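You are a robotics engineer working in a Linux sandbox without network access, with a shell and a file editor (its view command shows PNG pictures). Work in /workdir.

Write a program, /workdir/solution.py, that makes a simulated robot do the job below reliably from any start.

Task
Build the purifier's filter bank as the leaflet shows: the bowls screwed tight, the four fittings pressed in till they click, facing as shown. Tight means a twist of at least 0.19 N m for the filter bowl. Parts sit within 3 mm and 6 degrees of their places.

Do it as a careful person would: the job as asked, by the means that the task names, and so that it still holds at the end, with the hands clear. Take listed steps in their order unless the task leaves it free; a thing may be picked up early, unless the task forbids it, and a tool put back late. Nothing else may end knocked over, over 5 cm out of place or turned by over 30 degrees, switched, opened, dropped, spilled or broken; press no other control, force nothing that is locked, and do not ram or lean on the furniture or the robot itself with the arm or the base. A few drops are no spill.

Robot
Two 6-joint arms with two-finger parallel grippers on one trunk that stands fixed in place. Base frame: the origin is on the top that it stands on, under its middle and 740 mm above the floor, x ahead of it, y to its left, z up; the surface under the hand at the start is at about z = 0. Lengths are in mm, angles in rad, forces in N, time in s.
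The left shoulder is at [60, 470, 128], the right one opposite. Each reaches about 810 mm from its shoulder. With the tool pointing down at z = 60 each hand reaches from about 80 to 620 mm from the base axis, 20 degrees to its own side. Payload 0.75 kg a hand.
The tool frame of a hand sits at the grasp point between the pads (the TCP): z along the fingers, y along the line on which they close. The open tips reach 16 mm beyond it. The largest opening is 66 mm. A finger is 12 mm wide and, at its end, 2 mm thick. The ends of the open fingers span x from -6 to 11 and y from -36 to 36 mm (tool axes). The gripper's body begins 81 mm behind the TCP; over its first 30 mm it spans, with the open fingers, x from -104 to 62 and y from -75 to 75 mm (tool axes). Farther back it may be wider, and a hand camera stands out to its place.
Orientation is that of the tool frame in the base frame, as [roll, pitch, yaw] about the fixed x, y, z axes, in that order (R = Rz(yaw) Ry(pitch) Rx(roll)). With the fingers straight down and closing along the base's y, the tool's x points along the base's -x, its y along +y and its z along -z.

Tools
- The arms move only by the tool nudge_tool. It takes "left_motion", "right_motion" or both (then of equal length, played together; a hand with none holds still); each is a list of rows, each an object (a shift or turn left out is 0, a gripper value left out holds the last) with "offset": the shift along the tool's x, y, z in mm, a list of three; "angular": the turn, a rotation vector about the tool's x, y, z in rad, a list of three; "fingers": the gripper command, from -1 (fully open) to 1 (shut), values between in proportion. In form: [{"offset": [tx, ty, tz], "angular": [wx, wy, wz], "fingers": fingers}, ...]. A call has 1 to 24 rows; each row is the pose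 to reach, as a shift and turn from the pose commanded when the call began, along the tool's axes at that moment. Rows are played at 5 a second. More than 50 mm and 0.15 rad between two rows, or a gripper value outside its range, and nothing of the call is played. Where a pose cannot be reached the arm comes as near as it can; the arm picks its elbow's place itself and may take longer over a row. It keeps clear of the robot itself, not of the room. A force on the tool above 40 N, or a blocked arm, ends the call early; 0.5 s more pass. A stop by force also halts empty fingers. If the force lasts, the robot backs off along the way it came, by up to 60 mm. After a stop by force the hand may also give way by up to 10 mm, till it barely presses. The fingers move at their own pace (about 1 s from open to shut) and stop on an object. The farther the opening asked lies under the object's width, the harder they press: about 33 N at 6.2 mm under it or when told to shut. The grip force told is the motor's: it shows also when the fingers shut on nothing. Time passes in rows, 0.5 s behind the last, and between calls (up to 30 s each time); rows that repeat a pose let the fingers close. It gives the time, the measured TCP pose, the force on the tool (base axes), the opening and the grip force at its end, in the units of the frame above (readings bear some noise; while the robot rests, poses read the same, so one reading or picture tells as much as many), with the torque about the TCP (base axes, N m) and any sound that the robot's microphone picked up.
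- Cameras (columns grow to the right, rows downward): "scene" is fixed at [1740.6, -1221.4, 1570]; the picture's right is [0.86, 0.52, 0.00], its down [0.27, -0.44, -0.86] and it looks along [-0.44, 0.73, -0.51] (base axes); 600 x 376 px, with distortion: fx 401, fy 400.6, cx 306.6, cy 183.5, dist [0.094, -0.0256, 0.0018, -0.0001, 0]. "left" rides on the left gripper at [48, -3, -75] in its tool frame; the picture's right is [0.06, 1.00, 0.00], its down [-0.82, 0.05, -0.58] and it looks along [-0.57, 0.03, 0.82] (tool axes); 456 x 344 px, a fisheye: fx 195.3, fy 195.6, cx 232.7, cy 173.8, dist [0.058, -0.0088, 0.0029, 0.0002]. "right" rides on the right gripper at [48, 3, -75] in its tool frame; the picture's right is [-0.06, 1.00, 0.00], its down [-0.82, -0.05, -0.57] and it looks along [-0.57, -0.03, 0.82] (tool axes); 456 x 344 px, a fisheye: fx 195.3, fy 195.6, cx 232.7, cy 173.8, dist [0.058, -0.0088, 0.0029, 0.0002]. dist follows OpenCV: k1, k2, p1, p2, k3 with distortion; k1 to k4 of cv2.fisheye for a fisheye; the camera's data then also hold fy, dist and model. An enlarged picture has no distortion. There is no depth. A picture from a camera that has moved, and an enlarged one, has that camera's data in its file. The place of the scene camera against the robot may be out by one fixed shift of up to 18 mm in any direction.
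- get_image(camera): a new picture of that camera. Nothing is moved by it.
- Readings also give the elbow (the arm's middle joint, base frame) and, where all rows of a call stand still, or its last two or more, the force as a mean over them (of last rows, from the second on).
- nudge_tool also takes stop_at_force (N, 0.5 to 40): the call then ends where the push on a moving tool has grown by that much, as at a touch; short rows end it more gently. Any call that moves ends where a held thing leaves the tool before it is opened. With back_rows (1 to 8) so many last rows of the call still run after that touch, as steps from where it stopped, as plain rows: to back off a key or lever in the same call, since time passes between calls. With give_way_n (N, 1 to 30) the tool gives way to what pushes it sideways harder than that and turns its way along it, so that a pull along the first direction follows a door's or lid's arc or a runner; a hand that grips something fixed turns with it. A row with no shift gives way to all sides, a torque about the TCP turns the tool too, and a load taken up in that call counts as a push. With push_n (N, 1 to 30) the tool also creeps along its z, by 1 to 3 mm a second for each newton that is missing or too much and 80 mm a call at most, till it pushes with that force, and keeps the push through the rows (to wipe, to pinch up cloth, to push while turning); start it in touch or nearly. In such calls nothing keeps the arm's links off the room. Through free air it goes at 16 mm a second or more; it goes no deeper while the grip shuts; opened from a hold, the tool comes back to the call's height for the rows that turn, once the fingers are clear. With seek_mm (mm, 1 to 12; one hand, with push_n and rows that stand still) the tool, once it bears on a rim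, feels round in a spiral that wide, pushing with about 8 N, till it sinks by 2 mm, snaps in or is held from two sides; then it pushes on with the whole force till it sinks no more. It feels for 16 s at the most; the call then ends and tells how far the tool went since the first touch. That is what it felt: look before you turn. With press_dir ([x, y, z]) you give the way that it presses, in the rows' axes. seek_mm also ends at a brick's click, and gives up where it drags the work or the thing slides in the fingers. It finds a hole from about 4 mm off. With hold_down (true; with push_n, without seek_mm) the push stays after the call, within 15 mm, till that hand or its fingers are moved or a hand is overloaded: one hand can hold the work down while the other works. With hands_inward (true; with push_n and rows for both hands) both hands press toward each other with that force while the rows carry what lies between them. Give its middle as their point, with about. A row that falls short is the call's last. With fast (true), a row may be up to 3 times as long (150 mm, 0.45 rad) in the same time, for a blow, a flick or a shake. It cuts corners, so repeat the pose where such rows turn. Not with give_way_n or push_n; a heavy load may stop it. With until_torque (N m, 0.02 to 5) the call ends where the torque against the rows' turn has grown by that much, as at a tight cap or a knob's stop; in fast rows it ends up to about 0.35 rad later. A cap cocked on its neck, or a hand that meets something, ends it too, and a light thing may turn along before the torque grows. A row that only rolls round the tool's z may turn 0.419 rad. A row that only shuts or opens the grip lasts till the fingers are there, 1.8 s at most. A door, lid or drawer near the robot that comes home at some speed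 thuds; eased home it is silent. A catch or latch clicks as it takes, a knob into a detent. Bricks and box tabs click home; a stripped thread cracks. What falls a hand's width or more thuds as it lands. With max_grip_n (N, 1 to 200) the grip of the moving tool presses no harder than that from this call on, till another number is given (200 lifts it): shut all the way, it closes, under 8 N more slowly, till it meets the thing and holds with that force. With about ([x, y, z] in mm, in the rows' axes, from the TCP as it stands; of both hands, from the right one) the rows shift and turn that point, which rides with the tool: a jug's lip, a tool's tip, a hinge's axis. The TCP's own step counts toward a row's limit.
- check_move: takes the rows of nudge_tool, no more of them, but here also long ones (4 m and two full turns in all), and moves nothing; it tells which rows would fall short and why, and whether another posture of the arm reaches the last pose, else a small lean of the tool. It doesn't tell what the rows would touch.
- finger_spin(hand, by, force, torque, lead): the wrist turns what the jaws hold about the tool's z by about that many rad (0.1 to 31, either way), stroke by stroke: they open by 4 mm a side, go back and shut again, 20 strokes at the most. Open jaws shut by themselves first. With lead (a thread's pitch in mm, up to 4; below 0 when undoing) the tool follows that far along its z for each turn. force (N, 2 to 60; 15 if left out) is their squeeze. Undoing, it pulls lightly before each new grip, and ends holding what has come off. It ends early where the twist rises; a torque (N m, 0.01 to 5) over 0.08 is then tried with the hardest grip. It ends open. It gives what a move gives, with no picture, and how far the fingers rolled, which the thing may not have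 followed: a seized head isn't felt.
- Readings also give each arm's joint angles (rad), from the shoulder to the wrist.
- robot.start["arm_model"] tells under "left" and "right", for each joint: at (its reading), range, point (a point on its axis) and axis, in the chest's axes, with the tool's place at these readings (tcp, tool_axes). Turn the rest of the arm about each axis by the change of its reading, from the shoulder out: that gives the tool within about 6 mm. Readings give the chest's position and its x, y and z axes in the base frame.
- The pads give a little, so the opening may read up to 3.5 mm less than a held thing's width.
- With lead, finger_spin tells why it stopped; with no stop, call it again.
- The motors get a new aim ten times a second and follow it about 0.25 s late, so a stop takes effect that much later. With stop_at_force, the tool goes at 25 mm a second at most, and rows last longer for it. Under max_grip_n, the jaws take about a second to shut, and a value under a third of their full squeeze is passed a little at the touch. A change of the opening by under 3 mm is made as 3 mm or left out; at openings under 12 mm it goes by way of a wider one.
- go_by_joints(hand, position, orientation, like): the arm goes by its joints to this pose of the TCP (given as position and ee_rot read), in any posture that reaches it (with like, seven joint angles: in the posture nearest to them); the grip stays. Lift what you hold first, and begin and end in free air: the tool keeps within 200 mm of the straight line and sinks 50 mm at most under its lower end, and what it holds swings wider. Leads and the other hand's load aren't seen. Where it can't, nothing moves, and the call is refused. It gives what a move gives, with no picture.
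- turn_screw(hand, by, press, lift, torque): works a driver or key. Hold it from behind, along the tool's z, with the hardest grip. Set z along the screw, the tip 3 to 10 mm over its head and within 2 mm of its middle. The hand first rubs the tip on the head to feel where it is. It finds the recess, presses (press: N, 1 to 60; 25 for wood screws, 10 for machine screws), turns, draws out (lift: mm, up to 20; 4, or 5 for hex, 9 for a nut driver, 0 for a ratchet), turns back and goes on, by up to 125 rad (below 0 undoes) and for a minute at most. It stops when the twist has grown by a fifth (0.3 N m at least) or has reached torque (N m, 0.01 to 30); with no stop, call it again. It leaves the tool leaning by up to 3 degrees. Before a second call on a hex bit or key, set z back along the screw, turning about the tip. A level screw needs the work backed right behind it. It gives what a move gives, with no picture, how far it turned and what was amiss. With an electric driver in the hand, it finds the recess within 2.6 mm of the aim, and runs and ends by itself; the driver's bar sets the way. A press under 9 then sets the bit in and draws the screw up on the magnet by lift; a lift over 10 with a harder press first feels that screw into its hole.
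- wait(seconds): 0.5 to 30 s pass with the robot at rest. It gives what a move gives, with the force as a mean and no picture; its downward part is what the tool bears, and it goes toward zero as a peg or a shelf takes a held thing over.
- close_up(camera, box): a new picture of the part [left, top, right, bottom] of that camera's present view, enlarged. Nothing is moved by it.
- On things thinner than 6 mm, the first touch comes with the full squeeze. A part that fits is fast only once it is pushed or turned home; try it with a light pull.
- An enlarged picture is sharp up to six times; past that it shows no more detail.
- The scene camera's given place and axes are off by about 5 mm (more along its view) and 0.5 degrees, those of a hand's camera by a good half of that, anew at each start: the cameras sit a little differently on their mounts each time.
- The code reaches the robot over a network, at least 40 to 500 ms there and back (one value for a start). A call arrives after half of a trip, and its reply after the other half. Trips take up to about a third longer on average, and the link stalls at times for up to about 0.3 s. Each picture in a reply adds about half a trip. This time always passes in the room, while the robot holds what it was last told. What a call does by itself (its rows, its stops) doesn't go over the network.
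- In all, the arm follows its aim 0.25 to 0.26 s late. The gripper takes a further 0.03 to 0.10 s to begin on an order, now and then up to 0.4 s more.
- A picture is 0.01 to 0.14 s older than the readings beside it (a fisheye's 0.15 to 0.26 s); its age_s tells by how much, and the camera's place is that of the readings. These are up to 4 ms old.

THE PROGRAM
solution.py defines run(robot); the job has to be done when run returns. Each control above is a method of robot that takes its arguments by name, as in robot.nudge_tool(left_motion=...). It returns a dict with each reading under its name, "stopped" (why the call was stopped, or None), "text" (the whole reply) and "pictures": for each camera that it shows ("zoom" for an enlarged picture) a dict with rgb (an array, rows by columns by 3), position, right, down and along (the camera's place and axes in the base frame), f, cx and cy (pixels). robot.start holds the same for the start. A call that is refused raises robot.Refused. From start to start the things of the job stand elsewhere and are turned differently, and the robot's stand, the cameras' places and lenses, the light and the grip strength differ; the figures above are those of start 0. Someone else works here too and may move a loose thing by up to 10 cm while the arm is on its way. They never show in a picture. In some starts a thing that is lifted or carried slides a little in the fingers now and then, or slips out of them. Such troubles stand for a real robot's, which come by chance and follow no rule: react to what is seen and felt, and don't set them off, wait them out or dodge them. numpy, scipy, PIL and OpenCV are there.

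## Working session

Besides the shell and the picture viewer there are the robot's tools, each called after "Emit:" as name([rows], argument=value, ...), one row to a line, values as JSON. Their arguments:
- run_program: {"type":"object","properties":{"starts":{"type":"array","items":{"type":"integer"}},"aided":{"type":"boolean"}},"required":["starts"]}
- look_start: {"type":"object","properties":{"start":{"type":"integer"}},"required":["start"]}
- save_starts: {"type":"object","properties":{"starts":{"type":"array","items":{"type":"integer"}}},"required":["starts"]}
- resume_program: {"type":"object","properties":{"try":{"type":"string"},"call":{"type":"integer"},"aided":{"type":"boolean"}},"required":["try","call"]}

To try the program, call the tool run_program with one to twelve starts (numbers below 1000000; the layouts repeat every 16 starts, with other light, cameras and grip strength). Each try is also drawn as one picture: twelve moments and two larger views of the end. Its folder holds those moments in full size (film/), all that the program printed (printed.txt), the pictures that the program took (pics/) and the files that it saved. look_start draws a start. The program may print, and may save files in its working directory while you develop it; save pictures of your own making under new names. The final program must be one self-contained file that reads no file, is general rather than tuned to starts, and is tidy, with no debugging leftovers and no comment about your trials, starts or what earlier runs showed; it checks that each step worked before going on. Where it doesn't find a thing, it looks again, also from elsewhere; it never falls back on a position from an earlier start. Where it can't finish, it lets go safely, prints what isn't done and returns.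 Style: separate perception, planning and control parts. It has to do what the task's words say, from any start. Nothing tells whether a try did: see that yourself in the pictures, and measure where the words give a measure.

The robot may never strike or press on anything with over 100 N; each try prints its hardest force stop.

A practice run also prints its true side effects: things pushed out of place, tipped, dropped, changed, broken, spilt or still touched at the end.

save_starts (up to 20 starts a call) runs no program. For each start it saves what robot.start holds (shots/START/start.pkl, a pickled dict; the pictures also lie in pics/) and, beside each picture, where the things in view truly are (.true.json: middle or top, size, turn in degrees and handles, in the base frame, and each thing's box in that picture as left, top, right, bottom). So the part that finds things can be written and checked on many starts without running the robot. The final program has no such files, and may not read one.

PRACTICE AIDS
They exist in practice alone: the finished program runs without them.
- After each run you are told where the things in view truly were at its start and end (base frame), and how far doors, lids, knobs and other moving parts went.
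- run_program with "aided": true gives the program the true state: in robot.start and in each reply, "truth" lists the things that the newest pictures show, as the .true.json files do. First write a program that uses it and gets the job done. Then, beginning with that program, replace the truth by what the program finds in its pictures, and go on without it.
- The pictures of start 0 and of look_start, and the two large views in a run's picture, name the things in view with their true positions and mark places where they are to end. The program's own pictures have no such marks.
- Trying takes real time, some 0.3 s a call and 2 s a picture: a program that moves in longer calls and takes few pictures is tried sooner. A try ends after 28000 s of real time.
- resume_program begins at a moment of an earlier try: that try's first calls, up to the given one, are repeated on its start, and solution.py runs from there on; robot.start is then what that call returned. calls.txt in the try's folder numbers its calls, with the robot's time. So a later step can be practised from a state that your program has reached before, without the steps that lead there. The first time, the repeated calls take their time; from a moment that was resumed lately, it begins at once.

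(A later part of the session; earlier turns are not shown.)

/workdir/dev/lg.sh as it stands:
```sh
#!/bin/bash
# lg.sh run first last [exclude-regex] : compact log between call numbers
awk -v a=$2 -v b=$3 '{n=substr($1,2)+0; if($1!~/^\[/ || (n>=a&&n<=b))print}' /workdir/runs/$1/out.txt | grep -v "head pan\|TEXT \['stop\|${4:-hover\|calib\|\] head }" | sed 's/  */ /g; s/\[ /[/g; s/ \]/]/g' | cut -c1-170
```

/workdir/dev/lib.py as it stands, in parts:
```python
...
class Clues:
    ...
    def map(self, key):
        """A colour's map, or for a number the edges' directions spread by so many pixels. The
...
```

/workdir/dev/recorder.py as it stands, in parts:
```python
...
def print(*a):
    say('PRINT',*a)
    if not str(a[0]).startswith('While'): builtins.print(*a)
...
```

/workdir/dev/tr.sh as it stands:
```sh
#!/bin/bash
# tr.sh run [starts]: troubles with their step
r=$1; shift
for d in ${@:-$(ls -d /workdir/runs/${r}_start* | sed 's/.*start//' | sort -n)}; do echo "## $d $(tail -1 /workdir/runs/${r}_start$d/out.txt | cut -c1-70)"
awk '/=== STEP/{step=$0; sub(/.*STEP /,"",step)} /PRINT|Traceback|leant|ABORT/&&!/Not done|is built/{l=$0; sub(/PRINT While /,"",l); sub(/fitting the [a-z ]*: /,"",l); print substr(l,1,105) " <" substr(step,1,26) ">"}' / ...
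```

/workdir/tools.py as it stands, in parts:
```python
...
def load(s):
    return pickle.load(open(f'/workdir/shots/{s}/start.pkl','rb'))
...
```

```bash
cd /workdir; N=14 dev/tr.sh 024 16 30 17 19 22 25 27 29; cat dev/tv.py
```

```text
## 16 [1167 1520s] real time 5545 cpu 134 pictures 314
[994 1280s] stopped in row 2 (right hand): the force on the tool passed its limit at 45 N (the readings a <filter bowl -82.0 True>
[1081 1400s] the filter head is not where it was. <filter bowl -82.0 True>
[1116 1443s] the filter head is not where it was. <blue inlet elbow -123.0 Tr>
[1153 1488s] the filter head is not where it was. <blue inlet elbow -123.0 Tr>
[1165 1513s] PRINT Giving up: the filter head is not found. <blue inlet elbow -123.0 Tr>
## 30 [1175 1544s] real time 5131 cpu 139 pictures 312
[977 1280s] the filter head is not where it was. <filter bowl -82.0 True>
[1012 1331s] the blue inlet elbow is not between the fingers. <blue inlet elbow -123.0 Tr>
[1021 1336s] the blue inlet elbow was hard to see. <blue inlet elbow -123.0 Tr>
[1159 1509s] the filter head is not where it was. <blue inlet elbow -123.0 Tr>
[1169 1531s] PRINT Giving up: the filter head is not found. <blue inlet elbow -123.0 Tr>
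## 17 [276 586s] real time 902 cpu 98 pictures 124
[261 558s] there is no way to get the blue inlet elbow to its seat. <blue inlet elbow -123.0 Fa>
[261 558s] there is no way to get the blue inlet elbow to its seat. <blue inlet elbow -123.0 Fa>
[261 558s] there is no way to get the blue inlet elbow to its seat. <blue inlet elbow -123.0 Fa>
[261 558s] there is no way to get the blue inlet elbow to its seat. <blue inlet elbow -123.0 Fa>
[261 558s] there is no way to get the blue inlet elbow to its seat. <blue inlet elbow -123.0 Fa>
[261 558s] there is no way to get the blue inlet elbow to its seat. <blue inlet elbow -123.0 Fa>
[261 558s] there is no way to get the blue inlet elbow to its seat. <blue inlet elbow -123.0 Fa>
[261 558s] there is no way to get the blue inlet elbow to its seat. <blue inlet elbow -123.0 Fa>
[261 558s] there is no way to get the blue inlet elbow to its seat. <blue inlet elbow -123.0 Fa>
[261 558s] PRINT Giving up: fitting the blue inlet elbow does not work out. <blue inlet elbow -123.0 Fa>
## 19 [1234 1620s] real time 5388 cpu 142 pictures 333
[1030 1338s] the filter head is not where it was. <filter bowl -82.0 True>
[1075 1388s] the filter head is not where it was. <blue inlet elbow -123.0 Tr>
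[1084 1406s] the filter head is not where it was. <blue inlet elbow -123.0 Tr>
[1215 1586s] sliding the head: the filter head is not where it was. <tidy>
## 22 [1291 1704s] real time 5537 cpu 147 pictures 349
[1073 1397s] the filter head is not where it was. <filter bowl -82.0 True>
[1114 1446s] the filter head is not where it was. <blue inlet elbow -123.0 Tr>
[1263 1656s] sliding the head: the filter head is not where it was. <tidy>
[1275 1674s] sliding the head: the filter head is not where it was. <tidy>
[1286 1692s] sliding the head: the filter head is not where it was. <tidy>
## 25 [1336 2047s] real time 6457 cpu 150 pictures 358
[297 474s] the filter head is not where it was. <rubber seal -82.0 True>
[1118 1696s] the filter head is not where it was. <filter bowl -82.0 True>
[1151 1743s] the filter head is not where it was. <blue inlet elbow -123.0 Tr>
[1307 1991s] sliding the head: the filter head is not where it was. <tidy>
[1320 2013s] sliding the head: the filter head is not where it was. <tidy>
[1331 2034s] sliding the head: the filter head is not where it was. <tidy>
## 27 [1110 1502s] real time 4682 cpu 131 pictures 293
[1086 1453s] sliding the head: the filter head is not where it was. <tidy>
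[1098 1474s] sliding the head: the filter head is not where it was. <tidy>
[1106 1491s] sliding the head: the filter head is not where it was. <tidy>
## 29 [1282 1852s] real time 5839 cpu 152 pictures 342
[1095 1560s] the filter head is not where it was. <filter bowl -82.0 True>
[1129 1604s] the filter head is not where it was. <blue inlet elbow -123.0 Tr>
[1264 1808s] sliding the head: the filter head is not where it was. <tidy>
[1271 1824s] sliding the head: the filter head is not where it was. <tidy>
[1278 1840s] sliding the head: the filter head is not where it was. <tidy>
"""tv.py run name a b [x y r]: truth of things of a name in the views between calls a and b"""
import sys,pickle,numpy as np
d=pickle.load(open(f'/workdir/runs/{sys.argv[1]}/log.pkl','rb')); a,b=map(int,sys.argv[3:5]); last=None
for i,v in enumerate(d['views']):
    if a<=v['call']<=b:
        o=[(t['name'][:11],[int(c) for c in t['centre']],'t',t['tilt'],'y',int(t['yaw'])) for t in v['truth'] or [] if any(n in t['name'] for n in sys.argv[2].split(',')) and (len(sys.argv)<6 or np.hypot(t['centre'][0]-float(sys.argv[5]),t['centre'][1]-float(sys.argv[6]))<float(sys.argv[7]))]
        s=' '.join(' '.join(map(str,x)) for x in o).replace(', ',' ')
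        if s and s!=last: print(i,v['call'],s); last=s
```

```bash
cd /workdir; dev/lg.sh 024_start16 975 1170 "hover\|calib" | cut -c1-190 | head -120
```

```text
[975 1257s] head 267 53 0.72 [0.5 -0.5 0.1 -0. -0. 0.]
[978 1261s] TRY filter bowl 0 1.2 [1.3 -0.5 -5.6] F [0.1, 0.8, 5.0]
[979 1262s] low 30.0 [3.5 -0.1 33.8] F [2.1, 3.1, 8.7]
[983 1266s] head 268 78 0.83 [0.1 0.2 0.2 0. -0.1 -0.]
[984 1266s] seated filter bowl 269 168 0.45 [0.1 0.9 36.8] [-0.7 2.5] yaw 50.0 match 0.32
[984 1266s] stroke right 0 250
[986 1271s] head 270 115 0.64 [0.9 -0.5 0.4 -0.1 -0.1 0.2]
[989 1274s] head 271 105 0.7 [0. -0.3 0.2 -0. -0.1 -0.1]
[994 1280s] STOPPED nudge_tool stopped in row 2 (right hand): the force on the tool passed its limit at 45 N (the readings are from after the stop); the commanded pose is
[994 1280s] PRINT While fitting the filter bowl: stopped in row 2 (right hand): the force on the tool passed its limit at 45 N (the readings are from after the stop); the
[996 1284s] stroke right 0 250
[999 1286s] head 272 117 0.68 [1.2 2. 0.5 -0.1 -0.1 0.9]
[1002 1289s] head 273 103 0.65 [-0.1 1.2 0.1 -0. -0. -0.]
[1013 1307s] turned 287 [0.05, 0.04, 0.04, 0.09, 0.02, 0.03, 0.03] 52.8 head [403.4 -45.5] 0.2
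[1018 1317s] head 274 107 0.7 [-0.5 -0.2 0.2 -0. -0. 0.3]
[1027 1332s] turned 537 [0.03, 0.09, 0.02, 0.05, 0.03, 0.04, 0.07] 51.4 head [402.9 -45.7] 0.5
[1032 1343s] head 275 104 0.73 [0.1 -0.6 -0.1 0. -0. -0.3]
[1040 1358s] turned 787 [0.04, 0.05, 0.02, 0.1, 0.03, 0.04, 0.05] 52.7 head [403. -46.3] 0.2
[1045 1368s] head 276 104 0.72 [-0.1 -1. -0. 0. -0. -0.]
[1072 1395s] head 277 66 0.82 [-0.8 -0.9 0.5 0. -0. -0.2]
[1074 1396s] head 278 64 0.83 [0.3 0.4 0.7 0. -0. -0.]
[1076 1397s] head 279 66 0.86 [0.3 -0.1 0.4 0. -0. -0.1]
[1078 1398s] head 280 50 0.84 [-0.5 0. 0.4 0. -0. 0.1]
[1080 1400s] head 281 34 0.97 [0.5 -0.1 -0. 0. -0. -0.3]
[1080 1400s] head 281 34 0.94 [0.5 -0.2 -0.1 0. -0. -0.3]
[1081 1400s] head 282 27 0.89 [0.3 -0.1 0. 0. -0. -0.2]
[1081 1400s] head 282 27 0.85 [0.4 -0.2 -0. 0. -0. -0.2]
[1081 1400s] PRINT While fitting the filter bowl: the filter head is not where it was.
[1086 1410s] head 283 92 0.84 [-0.9 1.2 0.1 -0. -0. 0.2]
[1086 1410s] stroke right 0 250
[1090 1420s] head 284 125 0.74 [1.5 -1.4 0.4 -0.1 -0.1 0.1]
[1093 1423s] head 285 104 0.7 [-0. 0.3 0.1 -0. -0. -0.1]
[1098 1428s] head 286 102 0.7 [-0.1 -1.1 0.2 -0. -0. -0.1]
[1098 1428s] tight 945 [0.06, 0.63] [0.1]
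[1102 1432s] head 287 116 0.69 [-0.2 0.2 0.5 -0. -0.1 0.1]
[1103 1432s] seated filter bowl 288 176 0.56 [-0.5 0. 24.5] [-0. 0.4] yaw 0.0 match 0.45
[1103 1432s] === STEP blue inlet elbow -123.0 True
[1103 1432s] MOVE 2.3 right [449. -171. 28.] -> (46.1, -123.0) hd/lean [108, 25]
[1105 1436s] head 289 70 0.76 [0. 2. 0.8 -0.1 -0. -0.1]
[1106 1436s] seated blue inlet elbow 290 198 0.81 [-0.2 0.2 27.8] [0.4 0.1] yaw -69.4 match 0.61
[1108 1438s] head 291 50 0.7 [0.2 0.3 0.4 -0.1 -0. 0.]
[1109 1438s] seated blue inlet elbow 292 208 0.84 [-0.2 0. 28.2] [0.4 -0.1] yaw -69.4 match 0.62
[1112 1442s] at grasp [-0.2 0.2 -0.7]
[1113 1443s] gripped 14.5 33.6 [-0.8 0.8 -0.]
[1114 1443s] load blue inlet elbow 293 188 0.74 [-0.4 0. -0.5 -0.4 0.4 -0.9] match 0.44
[1115 1443s] head 294 23 0.87 [0. 0.2 0.1 -0. -0. 0.1]
[1115 1443s] head 294 23 0.87 [-0. 0.4 0.1 -0. -0. 0.1]
[1116 1443s] head 295 17 0.82 [-0.1 0.2 0.1 0. -0. 0.1]
[1116 1443s] head 295 17 0.82 [-0.2 0.6 0. 0. -0. 0.2]
[1116 1443s] PRINT While fitting the blue inlet elbow: the filter head is not where it was.
[1120 1454s] head 296 115 0.92 [-1.6 -1.3 0. -0. -0. 0.1]
[1123 1462s] load blue inlet elbow 297 178 0.33 [-0.7 -0.3 0. 0.5 -1.4 -1.1] match 0.19
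[1123 1462s] load blue inlet elbow 297 180 0.34 [-0.4 -0.3 -0.3 0.5 -1.2 -1.2] match 0.18
[1124 1462s] head 298 48 0.69 [1.1 0.2 1. -0.1 0. 0.]
[1126 1464s] load blue inlet elbow 299 178 0.34 [-0.7 -0.2 0.1 0.5 -1.4 -1.1] match 0.18
[1126 1464s] load blue inlet elbow 299 174 0.34 [-2.1 -0.2 1.8 -0.1 -2.1 -1.8] match 0.25
[1127 1464s] head 300 51 0.69 [0.1 0.1 0.8 -0.1 -0. 0.]
[1131 1468s] TRY blue inlet elbow 0 1.2 [0.5 -0.7 -7.3] F [0.8, 0.1, 2.0]
[1132 1470s] low 30.9439630779121 [0.1 -0.8 30.4] F [-3.1, -1.7, 0.3]
[1133 1471s] push 0.0 [-0.5 0. 27.2] lag 3.2 aside [0. 0.] F [-1.3, -3.3, 12.2] 
[1134 1472s] push 2.0 [-0.6 -0. 27.1] lag 3.1 aside [0.2 -0.] F [-1.7, -2.7, 14.3] 
[1135 1474s] push 8.0 [-0.6 0.1 26.9] lag 2.9 aside [0.6 0.] F [0.6, -0.3, 13.7] 
[1136 1475s] TEXT ['heard: snap']
[1136 1475s] push 14.0 [-0. -0.1 25.9] lag 1.9 aside [0.8 -0.] F [-2.1, -3.3, 24.5] snap
[1140 1479s] head 301 84 0.62 [0.2 -0.5 1.6 -0.2 -0. 0.]
[1141 1479s] seated blue inlet elbow 302 193 0.89 [-0.5 0.7 26.] [-0.1 0.2] yaw -83.2 match 0.64
[1141 1479s] MOVE 3.2 right [448. -170. 26.] -> (46.1, -123.0) hd/lean [97, 25]
[1143 1481s] head 303 77 0.62 [-1.3 2.1 -0. -0.2 -0. 0.6]
[1144 1481s] seated blue inlet elbow 304 203 0.85 [-0.8 -0.8 26.8] [0.2 -0.4] yaw -83.7 match 0.64
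[1146 1483s] head 305 110 0.53 [1. -0.9 0.9 -0.1 -0. 0.4]
[1147 1483s] seated blue inlet elbow 306 206 0.82 [-2.3 -0.7 26.1] [-0.6 -0.4] yaw -84.3 match 0.63
[1149 1486s] at grasp [0.7 -0.1 0.4]
[1150 1488s] gripped 14.6 33.3 [0.7 0.2 -0.1]
[1151 1488s] load blue inlet elbow 307 185 0.77 [-0.5 0.3 -1. -0.8 0.4 0.] match 0.38
[1152 1488s] head 308 29 0.59 [0.4 1.5 0.6 -0. -0. -0.3]
[1152 1488s] head 308 29 0.66 [0.5 2.4 0.2 -0. -0. -0.3]
[1153 1488s] head 309 25 0.64 [0.5 1.8 0.5 -0. -0. -0.3]
[1153 1488s] head 309 24 0.79 [0.5 3.5 0.2 0. -0. -0.3]
[1153 1488s] PRINT While fitting the blue inlet elbow: the filter head is not where it was.
[1157 1498s] head 310 127 0.1 [1.4 2.3 -0. 0. 0. -0.1]
[1157 1498s] head 310 120 0.14 [5.2 -12. -0. 0. 0. -1.6]
[1159 1501s] head 311 73 0.15 [-1.7 -0.6 -0. -0. -0. 0.1]
[1159 1501s] head 311 80 0.17 [-5.5 -5.6 -0.1 0. 0. -4.8]
[1162 1509s] head 312 79 0.1 [0.2 0.1 -0. 0. 0. -0.2]
[1162 1509s] head 312 119 0.24 [-9.7 1.4 -0.1 0. -0. -13.9]
[1165 1513s] head 313 49 0.14 [-0.2 0.7 -0. -0. 0. 0.1]
[1165 1513s] head 313 49 0.2 [-0. 1.6 0.1 0. -0. -0.2]
[1165 1513s] PRINT Giving up: the filter head is not found.
[1166 1516s] STOPPED nudge_tool stopped in row 7 (right hand): the force on the tool passed its limit at 45 N (the readings are from after the stop); the commanded pose i
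[1166 1516s] TEXT ['heard: thud', 'stopped in row 7 (right hand): the force on the tool passed its limit at 45 N (the readings are from after the stop); the commanded pos
[1166 1516s] === STEP tidy
[1167 1520s] STOPPED nudge_tool stopped in row 13 (right hand): the held thing left the tool; the commanded pose is now the measured one
[1167 1520s] TEXT ['heard: thud', 'stopped in row 13 (right hand): the held thing left the tool; the commanded pose is now the measured one']
[1167 1520s] PRINT Not done: blue inlet elbow (port 1), yellow outlet elbow (port 4), pressure gauge (port 2), red stopper (port 3).
[1167 1520s] real time 5545 cpu 134 pictures 314
```

```bash
cd /workdir; ls runs/024_start16 | head -20; python3 dev/tv.py 024_start16 head,inlet,blue 960 1170 | cut -c1-200 | head -40
```

```text
calls.txt
film
film.png
log.pkl
out.txt
pics
printed.txt
solution.py
state_104.pkl
state_1086.pkl
state_1103.pkl
state_1141.pkl
state_1166.pkl
state_121.pkl
state_150.pkl
state_177.pkl
state_207.pkl
state_235.pkl
state_263.pkl
state_290.pkl
261 962 filter head [399 -51 24] t 0 y 89
272 999 filter head [400 -48 24] t 0 y 90
274 1018 filter head [400 -49 24] t 0 y 90
276 1045 filter head [399 -50 24] t 0 y 90
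286 1098 filter head [399 -51 24] t 0 y 90
310 1157 filter head [349 -402 148] t 64 y -5
311 1159 filter head [348 -402 148] t 64 y -5
312 1162 filter head [347 -96 165] t 77 y 4
313 1165 filter head [319 -49 153] t 84 y -11
```

```bash
cd /workdir; cat > dev/calls.py <<'E'
"""calls.py run a b: readings of calls"""
import sys,pickle,numpy as np
np.set_printoptions(suppress=True,linewidth=220,precision=1)
d=pickle.load(open(f'/workdir/runs/{sys.argv[1]}/log.pkl','rb')); a,b=map(int,sys.argv[2:4])
for i,(name,k,r,cmd,t) in enumerate(d['log'][a-1:b],a):
    if name=='close_up': continue
    for s in ('left','right'):
        if s+'_motion' in k or k.get('hand')==s:
            print(i,name[:5],s[0],len(k.get(s+'_motion',[])),'p',np.array(r[s+'_position']),'F',np.array(r[s+'_wrist_force']),'T',np.round(r[s+'_ft_torque'],2).tolist(),'w',r[s+'_grip_width'],r[s+'_finger_force'],(r.get('stopped') or '')[:40],r.get('heard',''))
E
python3 dev/calls.py 024_start16 976 1010; python3 - <<'E'
import pickle
d=pickle.load(open('/workdir/runs/024_start16/log.pkl','rb'))
for i in (269,270,272,288,290,302,304,306):
    print(i,[(t['name'],t['centre'],t['yaw'],t['tilt']) for t in d['views'][i]['truth'] if 'elbow' in t['name'] or 'bowl' in t['name'] and abs(t['centre'][1]+130)<20])
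E
```

```text
976 nudge r 3 p [ 381.7 -137.9  133.8] F [-4.4 -3.6 -1.7] T [0.14, -0.11, 0.04] w 53.1 33.0  
977 nudge r 2 p [ 382.  -138.1  132.5] F [-0.3  1.   1.2] T [-0.05, 0.07, -0.02] w 53.1 32.9  
978 nudge r 4 p [ 383.3 -138.   122.4] F [0.1 0.8 5. ] T [-0.2, 0.17, 0.0] w 53.1 32.9  
979 nudge r 2 p [ 383.9 -136.6  121.8] F [2.1 3.1 8.7] T [-0.28, 0.13, 0.01] w 53.1 33.2  
980 nudge r 2 p [ 383.9 -136.3  121.8] F [-0.3 -0.6 -1.3] T [0.09, -0.08, 0.0] w 53.1 32.7  
981 nudge r 2 p [ 383.9 -136.3  122. ] F [-0.4 -1.1 -1.4] T [0.06, -0.11, -0.01] w 62.1 0.0  
982 nudge r 6 p [ 375.7 -144.1  175.4] F [-0.8  0.2 -2.7] T [0.11, -0.03, 0.0] w 62.1 0.0  
985 nudge r 19 p [ 379.2 -138.6  188.6] F [-2.4 -1.8 -0.4] T [-0.01, -0.05, 0.0] w 66.0 0.1  
987 nudge r 5 p [ 383.6 -132.8  153.9] F [ 4.   6.  22.4] T [0.6, -0.08, 0.01] w 66.0 0.1  
988 nudge r 3 p [ 383.5 -133.   153.7] F [ 6.3  9.5 32. ] T [1.06, -0.3, -0.01] w 66.0 0.1  
990 nudge r 2 p [ 383.3 -133.1  153.8] F [ 3.7  7.7 32.1] T [1.34, -0.42, 0.01] w 66.0 0.0  
991 nudge r 2 p [ 383.2 -133.3  153.8] F [ 6.6  9.1 33.2] T [1.28, -0.34, -0.02] w 66.0 0.1  
992 nudge r 2 p [ 383.1 -133.5  153.8] F [ 5.  10.4 33.4] T [1.3, -0.34, -0.06] w 66.0 0.3  
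993 nudge r 2 p [ 381.9 -132.8  154.5] F [ 6.  13.4 33.3] T [1.21, -0.24, 0.0] w 49.2 32.6  
994 nudge r 6 p [ 381.4 -132.2  155.8] F [ 1.5 -0.1  5.2] T [0.09, 0.08, -0.09] w 41.4 6.9 stopped in row 2 (right hand): the force 
995 nudge r 2 p [ 382.4 -132.7  163. ] F [0.  0.3 1.9] T [-0.06, 0.09, -0.01] w 53.1 0.1  
996 nudge r 6 p [ 379.6 -136.   212.8] F [ 0.2 -0.2 -2.5] T [0.1, -0.05, 0.0] w 53.1 0.0  
997 nudge r 4 p [ 380.1 -140.2  185.3] F [-0.2  0.3  1.7] T [0.07, -0.03, -0.02] w 66.0 0.0  
998 go_by r 0 p [ 380.7 -143.9  185.2] F [-1.2 -0.5 -0.4] T [0.07, -0.07, -0.01] w 66.0 0.0  
1000 nudge r 5 p [ 385.3 -142.3  153.5] F [-0.9 -5.2 31.6] T [0.81, -0.01, 0.09] w 64.7 0.1  
1001 nudge r 3 p [ 382.9 -140.6  127.3] F [0.7 0.7 1.9] T [-0.13, 0.07, 0.02] w 66.0 0.0  
1003 nudge r 2 p [ 382.4 -138.7  128.1] F [ 0.3 -0.4 -2. ] T [0.06, -0.13, -0.02] w 66.0 0.1  
1004 nudge r 2 p [ 381.8 -137.3  131.4] F [ 1.6  1.6 -1.3] T [-0.02, -0.02, 0.01] w 66.0 0.0  
1005 nudge r 2 p [ 382.4 -136.7  133.4] F [ 0.1  0.2 -2.5] T [0.03, -0.08, 0.01] w 66.0 0.2  
1006 nudge r 2 p [ 382.6 -136.7  133.6] F [ 1.4  2.1 -0.3] T [-0.23, 0.15, 0.07] w 52.8 33.1  
1007 nudge r 7 p [ 383.1 -136.2  133.4] F [-4.7 -4.3 14. ] T [0.19, -0.02, 0.04] w 52.8 32.5  
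1008 nudge r 6 p [ 383.9 -135.8  133. ] F [-5.8 -4.6 14. ] T [-0.07, -0.18, 0.05] w 52.8 33.3  
1009 nudge r 6 p [ 384.8 -135.9  132.6] F [-7.5 -7.8 13.3] T [-0.05, -0.28, 0.05] w 52.8 32.8  
1010 nudge r 6 p [ 385.2 -136.4  132.2] F [-4.5 -3.3 19.7] T [0.06, 0.14, 0.08] w 52.8 32.9  
269 [('filter bowl', [382.0, -128.0, 92.0], 110.0, 7)]
270 [('filter bowl', [382.0, -128.0, 92.0], 110.0, 7)]
272 [('filter bowl', [382.0, -130.0, 89.0], 118.0, 0)]
288 [('filter bowl', [381.0, -133.0, 81.0], -62.0, 0)]
290 [('filter bowl', [381.0, -133.0, 81.0], -62.0, 0)]
302 [('filter bowl', [381.0, -133.0, 81.0], -62.0, 0)]
304 [('filter bowl', [381.0, -133.0, 81.0], -62.0, 0)]
306 [('filter bowl', [381.0, -133.0, 81.0], -62.0, 0)]
```

```bash
cd /workdir; dev/lg.sh 024_start30 1000 1175 "hover\|calib" | cut -c1-150 | head -100
```

```text
[1000 1314s] seated filter bowl 251 178 0.65 [-0.4 0.9 24.3] [0.4 -0.8] yaw 0.0 match 0.53
[1000 1314s] === STEP blue inlet elbow -123.0 True
[1000 1314s] MOVE 2.3 right [447. -158. 28.] -> (46.1, -123.0) hd/lean [103, 25]
[1002 1317s] head 252 73 0.81 [0.3 -0.7 0.2 -0.1 -0. -0.]
[1003 1317s] seated blue inlet elbow 253 197 0.49 [-0.2 0.3 27.5] [-0.5 0.5] yaw -72.2 match 0.21
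[1005 1320s] head 254 55 0.82 [-0.2 0.4 -0.1 -0. -0. 0.1]
[1006 1320s] seated blue inlet elbow 255 226 0.46 [-0.4 0. 27.8] [-0.4 0.3] yaw -72.3 match 0.24
[1010 1325s] at grasp [9.2 -2.2 14.4]
[1011 1330s] gripped 21.3 32.3 [7.3 -1.8 14.1]
[1012 1331s] PRINT While fitting the blue inlet elbow: the blue inlet elbow is not between the fingers.
[1013 1333s] MOVE 2.3 right [447. -157. 28.] -> (46.1, -123.0) hd/lean [107, 25]
[1015 1334s] head 256 72 0.68 [-1. 2.9 0.5 -0.2 -0. 0.1]
[1016 1334s] seated blue inlet elbow 257 215 0.45 [-1.1 -0.1 27.4] [-0.7 0.4] yaw -71.8 match 0.18
[1018 1336s] head 258 57 0.7 [-0.1 0.2 0.3 -0.1 -0. -0.2]
[1019 1336s] seated blue inlet elbow 259 220 0.45 [-1. 0.1 27.7] [-0.6 0.3] yaw -69.4 match 0.18
[1020 1336s] head 260 56 0.77 [-0.5 1.3 -0.2 -0. -0. -0.3]
[1021 1336s] seated blue inlet elbow 261 219 0.47 [-0.2 0. 27.7] [-0.1 0.] yaw -79.1 match 0.22
[1021 1336s] PRINT While fitting the blue inlet elbow: the blue inlet elbow was hard to see.
[1022 1340s] MOVE 2.2 right [444. -153. 28.] -> (46.1, -123.0) hd/lean [100, 25]
[1024 1341s] head 262 71 0.65 [0.3 -0.7 0.5 -0.1 -0. 0.1]
[1025 1341s] seated blue inlet elbow 263 200 0.5 [-0.4 0.2 27.4] [-0.4 0.1] yaw -80.4 match 0.22
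[1027 1343s] head 264 91 0.71 [-0.3 0. 0.2 -0.1 0. 0.2]
[1028 1343s] seated blue inlet elbow 265 220 0.49 [-0.5 0.2 27.2] [-0.3 0.2] yaw -81.2 match 0.24
[1032 1348s] at grasp [1.4 -0.3 1.7]
[1033 1349s] gripped 14.9 32.2 [1.5 -0.8 1.8]
[1034 1349s] load blue inlet elbow 266 192 0.4 [-3.4 0.5 1.9 -0.5 -1.9 -1.] match 0.28
[1035 1349s] head 267 42 0.71 [0.8 0.3 1.3 -0.1 -0. 0.5]
[1036 1352s] low 25.35714558545753 [-2.7 -1.7 26.8] F [6.2, 4.3, -0.5]
[1037 1353s] push 0.0 [-2.8 -1.4 25.1] lag 1.1 aside [0. 0.] F [-0.8, 0.3, 3.7] 
[1038 1354s] push 0.6 [-2.9 -1.1 24.8] lag 1.7 aside [1.4 0.7] F [1.2, 2.3, 12.0] 
[1039 1356s] push 6.6 [-2.9 -1.2 24.6] lag 1.8 aside [2.8 1.3] F [-1.9, 2.5, 13.0] 
[1040 1357s] push 12.6 [-2.7 -1.3 24.5] lag 1.9 aside [4. 1.8] F [-5.1, 1.3, 17.5] 
[1041 1359s] TEXT ['heard: snap']
[1041 1359s] push 18.6 [-2.6 -1.5 23.3] lag 0.8 aside [4. 2.5] F [-2.1, 3.2, 26.1] snap
[1045 1363s] head 268 74 0.78 [0.2 -0.8 0.9 -0. -0.1 -0.5]
[1046 1363s] seated blue inlet elbow 269 199 0.54 [-0.3 0.4 26.2] [-0.4 0.3] yaw -88.6 match 0.29
[1046 1363s] === STEP yellow outlet elbow 123.0 True
[1046 1363s] MOVE 3.0 left [528. 246. 6.] -> (46.1, 123.0) hd/lean [-92, 25]
[1049 1371s] loose yellow outlet elbow 270 205 0.91 [-1.9 1.6 0. -0.1 -0.1 0.7] match 0.58
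[1051 1373s] loose yellow outlet elbow 271 208 0.88 [-0.3 -0.1 -0.6 -0.2 0. -0.] match 0.59
[1053 1376s] at grasp [0.5 -0. -0.1]
[1054 1377s] gripped 14.6 32.1 [0.3 -0. -1.5]
[1056 1379s] load yellow outlet elbow 272 184 0.79 [-0.7 -0. -0.1 -0.1 0. -0.8] match 0.28
[1058 1381s] load yellow outlet elbow 273 182 0.78 [-0. 0. 0. -0.1 -0. -0.] match 0.32
[1059 1381s] head 274 102 0.72 [-0.3 1.1 0. -0.2 -0.1 -0.1]
[1061 1383s] load yellow outlet elbow 275 182 0.79 [0.1 0.1 -0.1 -0.2 0.1 0.] match 0.29
[1062 1383s] head 276 94 0.69 [0.2 0.4 0.2 -0.1 -0.1 0.]
[1065 1387s] TRY yellow outlet elbow 0 1.2 [-0.8 0.5 -6.2] F [-0.4, -1.4, 1.4]
[1066 1388s] low 32.04275058609301 [-0.6 0.8 31.5] F [-3.1, 1.0, -0.1]
[1067 1389s] push 0.0 [-1.5 -0.2 27.5] lag 3.5 aside [0. 0.] F [-1.7, 0.6, 7.4] 
[1068 1391s] push 1.8 [-1.5 -0.1 27.5] lag 3.5 aside [0.7 0.1] F [-1.1, -0.3, 8.2] 
[1069 1392s] push 7.8 [-1.4 -0.3 27.2] lag 3.2 aside [1.5 0.2] F [-1.1, 0.3, 19.1] 
[1070 1394s] TEXT ['heard: snap']
[1070 1394s] push 13.8 [-1.4 0.6 26.1] lag 2.1 aside [2.2 0.3] F [2.8, -1.1, 23.6] snap
[1074 1398s] head 277 152 0.76 [0.6 0.9 0.9 -0. -0.1 0.]
[1075 1398s] seated yellow outlet elbow 278 198 0.86 [-0.8 -1. 25.4] [-0.4 -0.2] yaw 90.4 match 0.61
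[1075 1398s] === STEP pressure gauge -41.0 True
[1075 1398s] MOVE 3.6 right [447. -70. 27.] -> (46.1, -41.0) hd/lean [115, 25]
[1079 1410s] head 279 128 0.79 [-0.2 -1.3 0.3 -0. -0.1 0.1]
[1080 1410s] seated pressure gauge 280 164 0.8 [-0.2 -0.3 27.6] [-0.6 -0.5] yaw 15.1 match 0.34
[1082 1412s] head 281 112 0.81 [-0.3 -0.3 0.5 -0. -0.1 -0.]
[1083 1412s] seated pressure gauge 282 166 0.78 [-0.1 -0.2 27.7] [-0.5 -0.3] yaw 15.2 match 0.42
[1087 1417s] at grasp [0.7 0.4 -0.4]
[1088 1418s] gripped 36.5 32.0 [-0.1 0.1 -0.3]
[1089 1418s] load pressure gauge 283 132 0.79 [-0.6 -0.1 -0.7 0.6 -0. -0.1] match 0.29
[1090 1418s] head 284 89 0.79 [-0. 0.2 0.4 0. -0. 0.1]
[1091 1421s] low 28.050472764901066 [-0.3 -0.2 28.1] F [4.1, 1.5, 1.4]
[1092 1422s] push 0.0 [0.3 0.2 27.7] lag 3.7 aside [0. 0.] F [-1.9, -3.3, 7.3] 
[1093 1424s] push 6.0 [0.2 0.4 27.3] lag 3.3 aside [-0.1 -0.1] F [-4.7, -5.7, 14.9] 
[1094 1425s] TEXT ['heard: snap']
[1094 1425s] push 12.0 [-0. 0.1 26.3] lag 2.3 aside [-0.2 -0.3] F [-2.2, -4.4, 20.6] snap
[1098 1429s] head 285 114 0.79 [0.8 0.2 0.7 -0. -0.1 0.]
[1099 1429s] seated pressure gauge 286 166 0.83 [-0.1 -0. 26.4] [-1. 0.] yaw -0.8 match 0.38
[1099 1429s] === STEP red stopper 41.0 True
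[1099 1429s] MOVE 7.9 left [526. 193. 6.] -> (46.1, 41.0) hd/lean [-110, 55]
[1103 1442s] loose red stopper 287 128 0.73 [-1.9 2.4 -1.2 0.3 -0. -0.] match 0.35
[1105 1444s] loose red stopper 288 135 0.75 [-0.3 0.2 -0.2 0.3 -0.2 0.] match 0.34
[1109 1449s] at grasp [-0.9 -0.2 -0.7]
[1110 1450s] gripped 16.2 31.9 [0.1 -0.5 0.5]
[1112 1451s] load red stopper 289 160 0.52 [-1.4 0.4 -0. -0.1 0.2 0.1] match 0.34
[1114 1454s] load red stopper 290 158 0.58 [-1.4 0.2 2.4 0. -0.2 -0.1] match 0.35
[1115 1454s] head 291 109 0.83 [-0.6 0.1 -0.2 -0. -0.1 0.1]
[1117 1456s] load red stopper 292 162 0.55 [0.1 0. -0.2 -0.1 -0.1 0.1] match 0.35
[1118 1456s] head 293 109 0.77 [0.1 0.5 -0.3 -0.1 -0.1 0.]
[1123 1461s] TRY red stopper 0 1.2 [1.2 0.4 -1.7] F [0.8, -0.1, 3.1]
[1124 1464s] TRY red stopper 0 2.2 [1.4 -0.1 -5.3] F [3.8, -6.1, -2.1]
[1125 1465s] low 32.85645246271608 [1.4 0.2 33.] F [5.3, -4.0, -1.7]
[1126 1466s] push 0.0 [1.7 0.7 27.5] lag 3.5 aside [0. 0.] F [-0.2, -0.8, 2.0] 
[1127 1468s] push 1.4 [1.9 0.4 27.1] lag 3.1 aside [-0.9 -0.4] F [-2.9, 0.6, 6.9] 
[1128 1469s] push 7.4 [1.7 -0.1 27.] lag 3.0 aside [-1.8 -0.6] F [0.3, -0.7, 12.7] 
[1129 1470s] TEXT ['heard: snap']
[1129 1470s] push 13.4 [2.2 -0.4 26.] lag 2.0 aside [-2.6 -0.5] F [4.6, -4.7, 18.8] snap
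[1133 1474s] head 294 112 0.63 [0.5 5. 0.5 -0.1 0. 0.1]
[1134 1474s] seated red stopper 295 102 0.75 [0.3 -0.7 25.7] [-0. -0.8] yaw -110.0 match 0.34
[1134 1474s] === STEP inspect
[1137 1483s] head 296 70 0.76 [-1.7 -4.5 0.5 0. -0.1 0.5]
[1138 1483s] seated blue inlet elbow 297 156 0.44 [-0.2 -0.1 25.4] [-0.2 -0.4] yaw -95.8 match 0.18
[1141 1490s] head 298 48 0.83 [0.7 -0.6 -0.2 -0. -0. -0.6]
[1142 1490s] seated yellow outlet elbow 299 164 0.75 [0.1 0.4 26.2] [-0.1 0.2] yaw 90.2 match 0.5
[1145 1498s] head 300 57 0.72 [-0.1 0.5 0.1 0. -0. 0.2]
```

```bash
cd /workdir; dev/lg.sh 024_start30 1145 1175 "hover\|calib" | cut -c1-150 | head -50; python3 dev/calls.py 024_start30 1001 1033 | cut -c1-130
```

```text
[1145 1498s] head 300 57 0.72 [-0.1 0.5 0.1 0. -0. 0.2]
[1146 1498s] seated pressure gauge 301 169 0.74 [-0.4 0. 26.2] [0. 0.] yaw -0.3 match 0.48
[1146 1498s] === STEP blue inlet elbow -123.0 True
[1146 1498s] MOVE 3.4 right [447. -151. 25.] -> (46.1, -123.0) hd/lean [84, 25]
[1148 1501s] head 302 72 0.75 [0.5 -0.5 0.3 0.1 -0. -0.2]
[1149 1501s] seated blue inlet elbow 303 197 0.55 [-0.1 0.4 26.5] [-0.3 0.1] yaw -94.4 match 0.26
[1151 1503s] head 304 65 0.78 [-0.2 1. 0.7 -0. -0. -0.]
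[1152 1503s] seated blue inlet elbow 305 219 0.53 [0.1 0.1 26.] [-0.2 -0.4] yaw -96.2 match 0.25
[1155 1507s] at grasp [0.6 -0.7 -0.3]
[1156 1509s] gripped 14.6 31.3 [0.4 -0.4 -0.3]
[1157 1509s] load blue inlet elbow 306 186 0.38 [-1.1 0.8 0.5 -1.4 -0.3 -1.] match 0.22
[1157 1509s] load blue inlet elbow 306 186 0.32 [-2.1 0.8 1.6 -1.1 -0.8 -0.3] match 0.23
[1158 1509s] head 307 36 0.72 [-1.6 0.8 0.1 -0. -0. 0.9]
[1158 1509s] head 307 32 0.78 [-1.9 0.9 0. -0. -0. 1.]
[1159 1509s] head 308 29 0.66 [0.8 1.4 -0.2 0. -0. -0.]
[1159 1509s] head 308 28 0.79 [-2.1 0.7 0.1 -0. 0. 1.2]
[1159 1509s] PRINT While fitting the blue inlet elbow: the filter head is not where it was.
[1161 1515s] STOPPED nudge_tool stopped in row 13 (right hand): the held thing left the tool; the commanded pose is now the measured one
[1161 1515s] TEXT ['heard: thud', 'stopped in row 13 (right hand): the held thing left the tool; the commanded pose is now the measured one']
[1163 1519s] head 309 48 0.17 [0.3 -0.7 0.1 0. -0. 0.]
[1163 1519s] head 309 95 0.18 [-3.5 3.6 -0. -0. 0. 5.7]
[1167 1528s] head 310 90 0.18 [0.1 1.4 0.1 -0. -0. 0.1]
[1167 1528s] head 310 155 0.15 [6.5 -18. 0.1 -0. 0. 0.1]
[1169 1531s] head 311 43 0.16 [1.7 2.5 0.1 -0. 0. 0.1]
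[1169 1531s] head 311 44 0.25 [3.7 -3.3 0. -0. 0. 1.4]
[1169 1531s] PRINT Giving up: the filter head is not found.
[1174 1540s] === STEP tidy
[1175 1544s] PRINT Not done: blue inlet elbow (port 1).
[1175 1544s] real time 5131 cpu 139 pictures 312
1001 nudge r 12 p [ 454.6 -176.7  117.8] F [ 3.7  3.1 -0.8] T [-0.08, 0.09, 0.06] w 24.6 0.1  
1004 nudge r 5 p [ 452.7 -166.3   88. ] F [-2.6 -1.7  0. ] T [-0.01, 0.14, 0.01] w 24.6 0.1  
1007 nudge r 4 p [ 456.9 -155.8   79.7] F [ 3.5 -2.6 14.2] T [-0.04, -0.09, 0.07] w 25.4 2.1  
1008 nudge r 2 p [ 457.7 -155.5   78.8] F [ 4.9 -4.9 22.6] T [-0.07, -0.2, 0.07] w 25.4 2.7  
1009 nudge r 2 p [ 457.6 -155.4   78.7] F [ 7.8 -4.8 25.5] T [-0.15, -0.25, 0.02] w 25.4 2.7  
1010 nudge r 2 p [ 457.4 -155.4   78.7] F [ 9.6 -3.1 24.7] T [0.06, -0.5, -0.06] w 25.7 3.6  
1011 nudge r 2 p [ 455.4 -155.    78.4] F [ 5.9 -5.7 23.5] T [0.05, -0.64, -0.02] w 21.3 32.3  
1012 nudge r 2 p [ 452.1 -152.1   77.8] F [ 8.2 -2.3 24.7] T [0.02, -0.27, 0.06] w 25.9 2.0  
1013 nudge r 6 p [ 450.1 -171.7  115.5] F [-0.3 -0.7 -3.2] T [0.07, -0.1, -0.1] w 25.1 0.1  
1014 nudge r 3 p [ 449.  -172.2  103. ] F [-4.8 -1.7  0. ] T [0.06, -0.11, -0.08] w 25.1 0.0  
1017 nudge r 4 p [ 446.1 -161.9   84.4] F [1.9 0.1 2.1] T [-0.07, 0.07, 0.05] w 25.1 0.2  
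1022 nudge r 6 p [ 451.6 -182.7  134.3] F [-1.2 -0.1 -3.1] T [0.08, -0.1, -0.06] w 25.1 0.0  
1023 nudge r 4 p [ 448.  -172.1  114.8] F [5.3 1.9 0.9] T [-0.08, 0.13, 0.08] w 25.1 0.1  
1026 nudge r 4 p [ 447.6 -161.8   90.3] F [1.2 1.3 1.9] T [-0.11, 0.08, 0.09] w 25.1 0.0  
1029 nudge r 4 p [ 446.  -150.7   66.5] F [0.9 0.2 2.2] T [-0.01, 0.14, 0.04] w 25.1 0.1  
1030 nudge r 2 p [ 444.6 -149.6   63.9] F [-1.3 -0.9  1. ] T [0.02, 0.16, 0.05] w 25.1 0.1  
1031 nudge r 2 p [ 444.8 -149.7   60.8] F [-4.7 -1.5  0.4] T [0.04, 0.01, 0.0] w 25.1 0.1  
1032 nudge r 2 p [ 447.4 -149.9   65.5] F [ 3.7  2.5 -1.4] T [-0.09, 0.05, 0.05] w 25.1 0.1  
1033 nudge r 2 p [ 447.5 -150.4   65.6] F [-1.1 -0.3  0.1] T [0.05, -0.03, -0.07] w 14.9 32.2  
```

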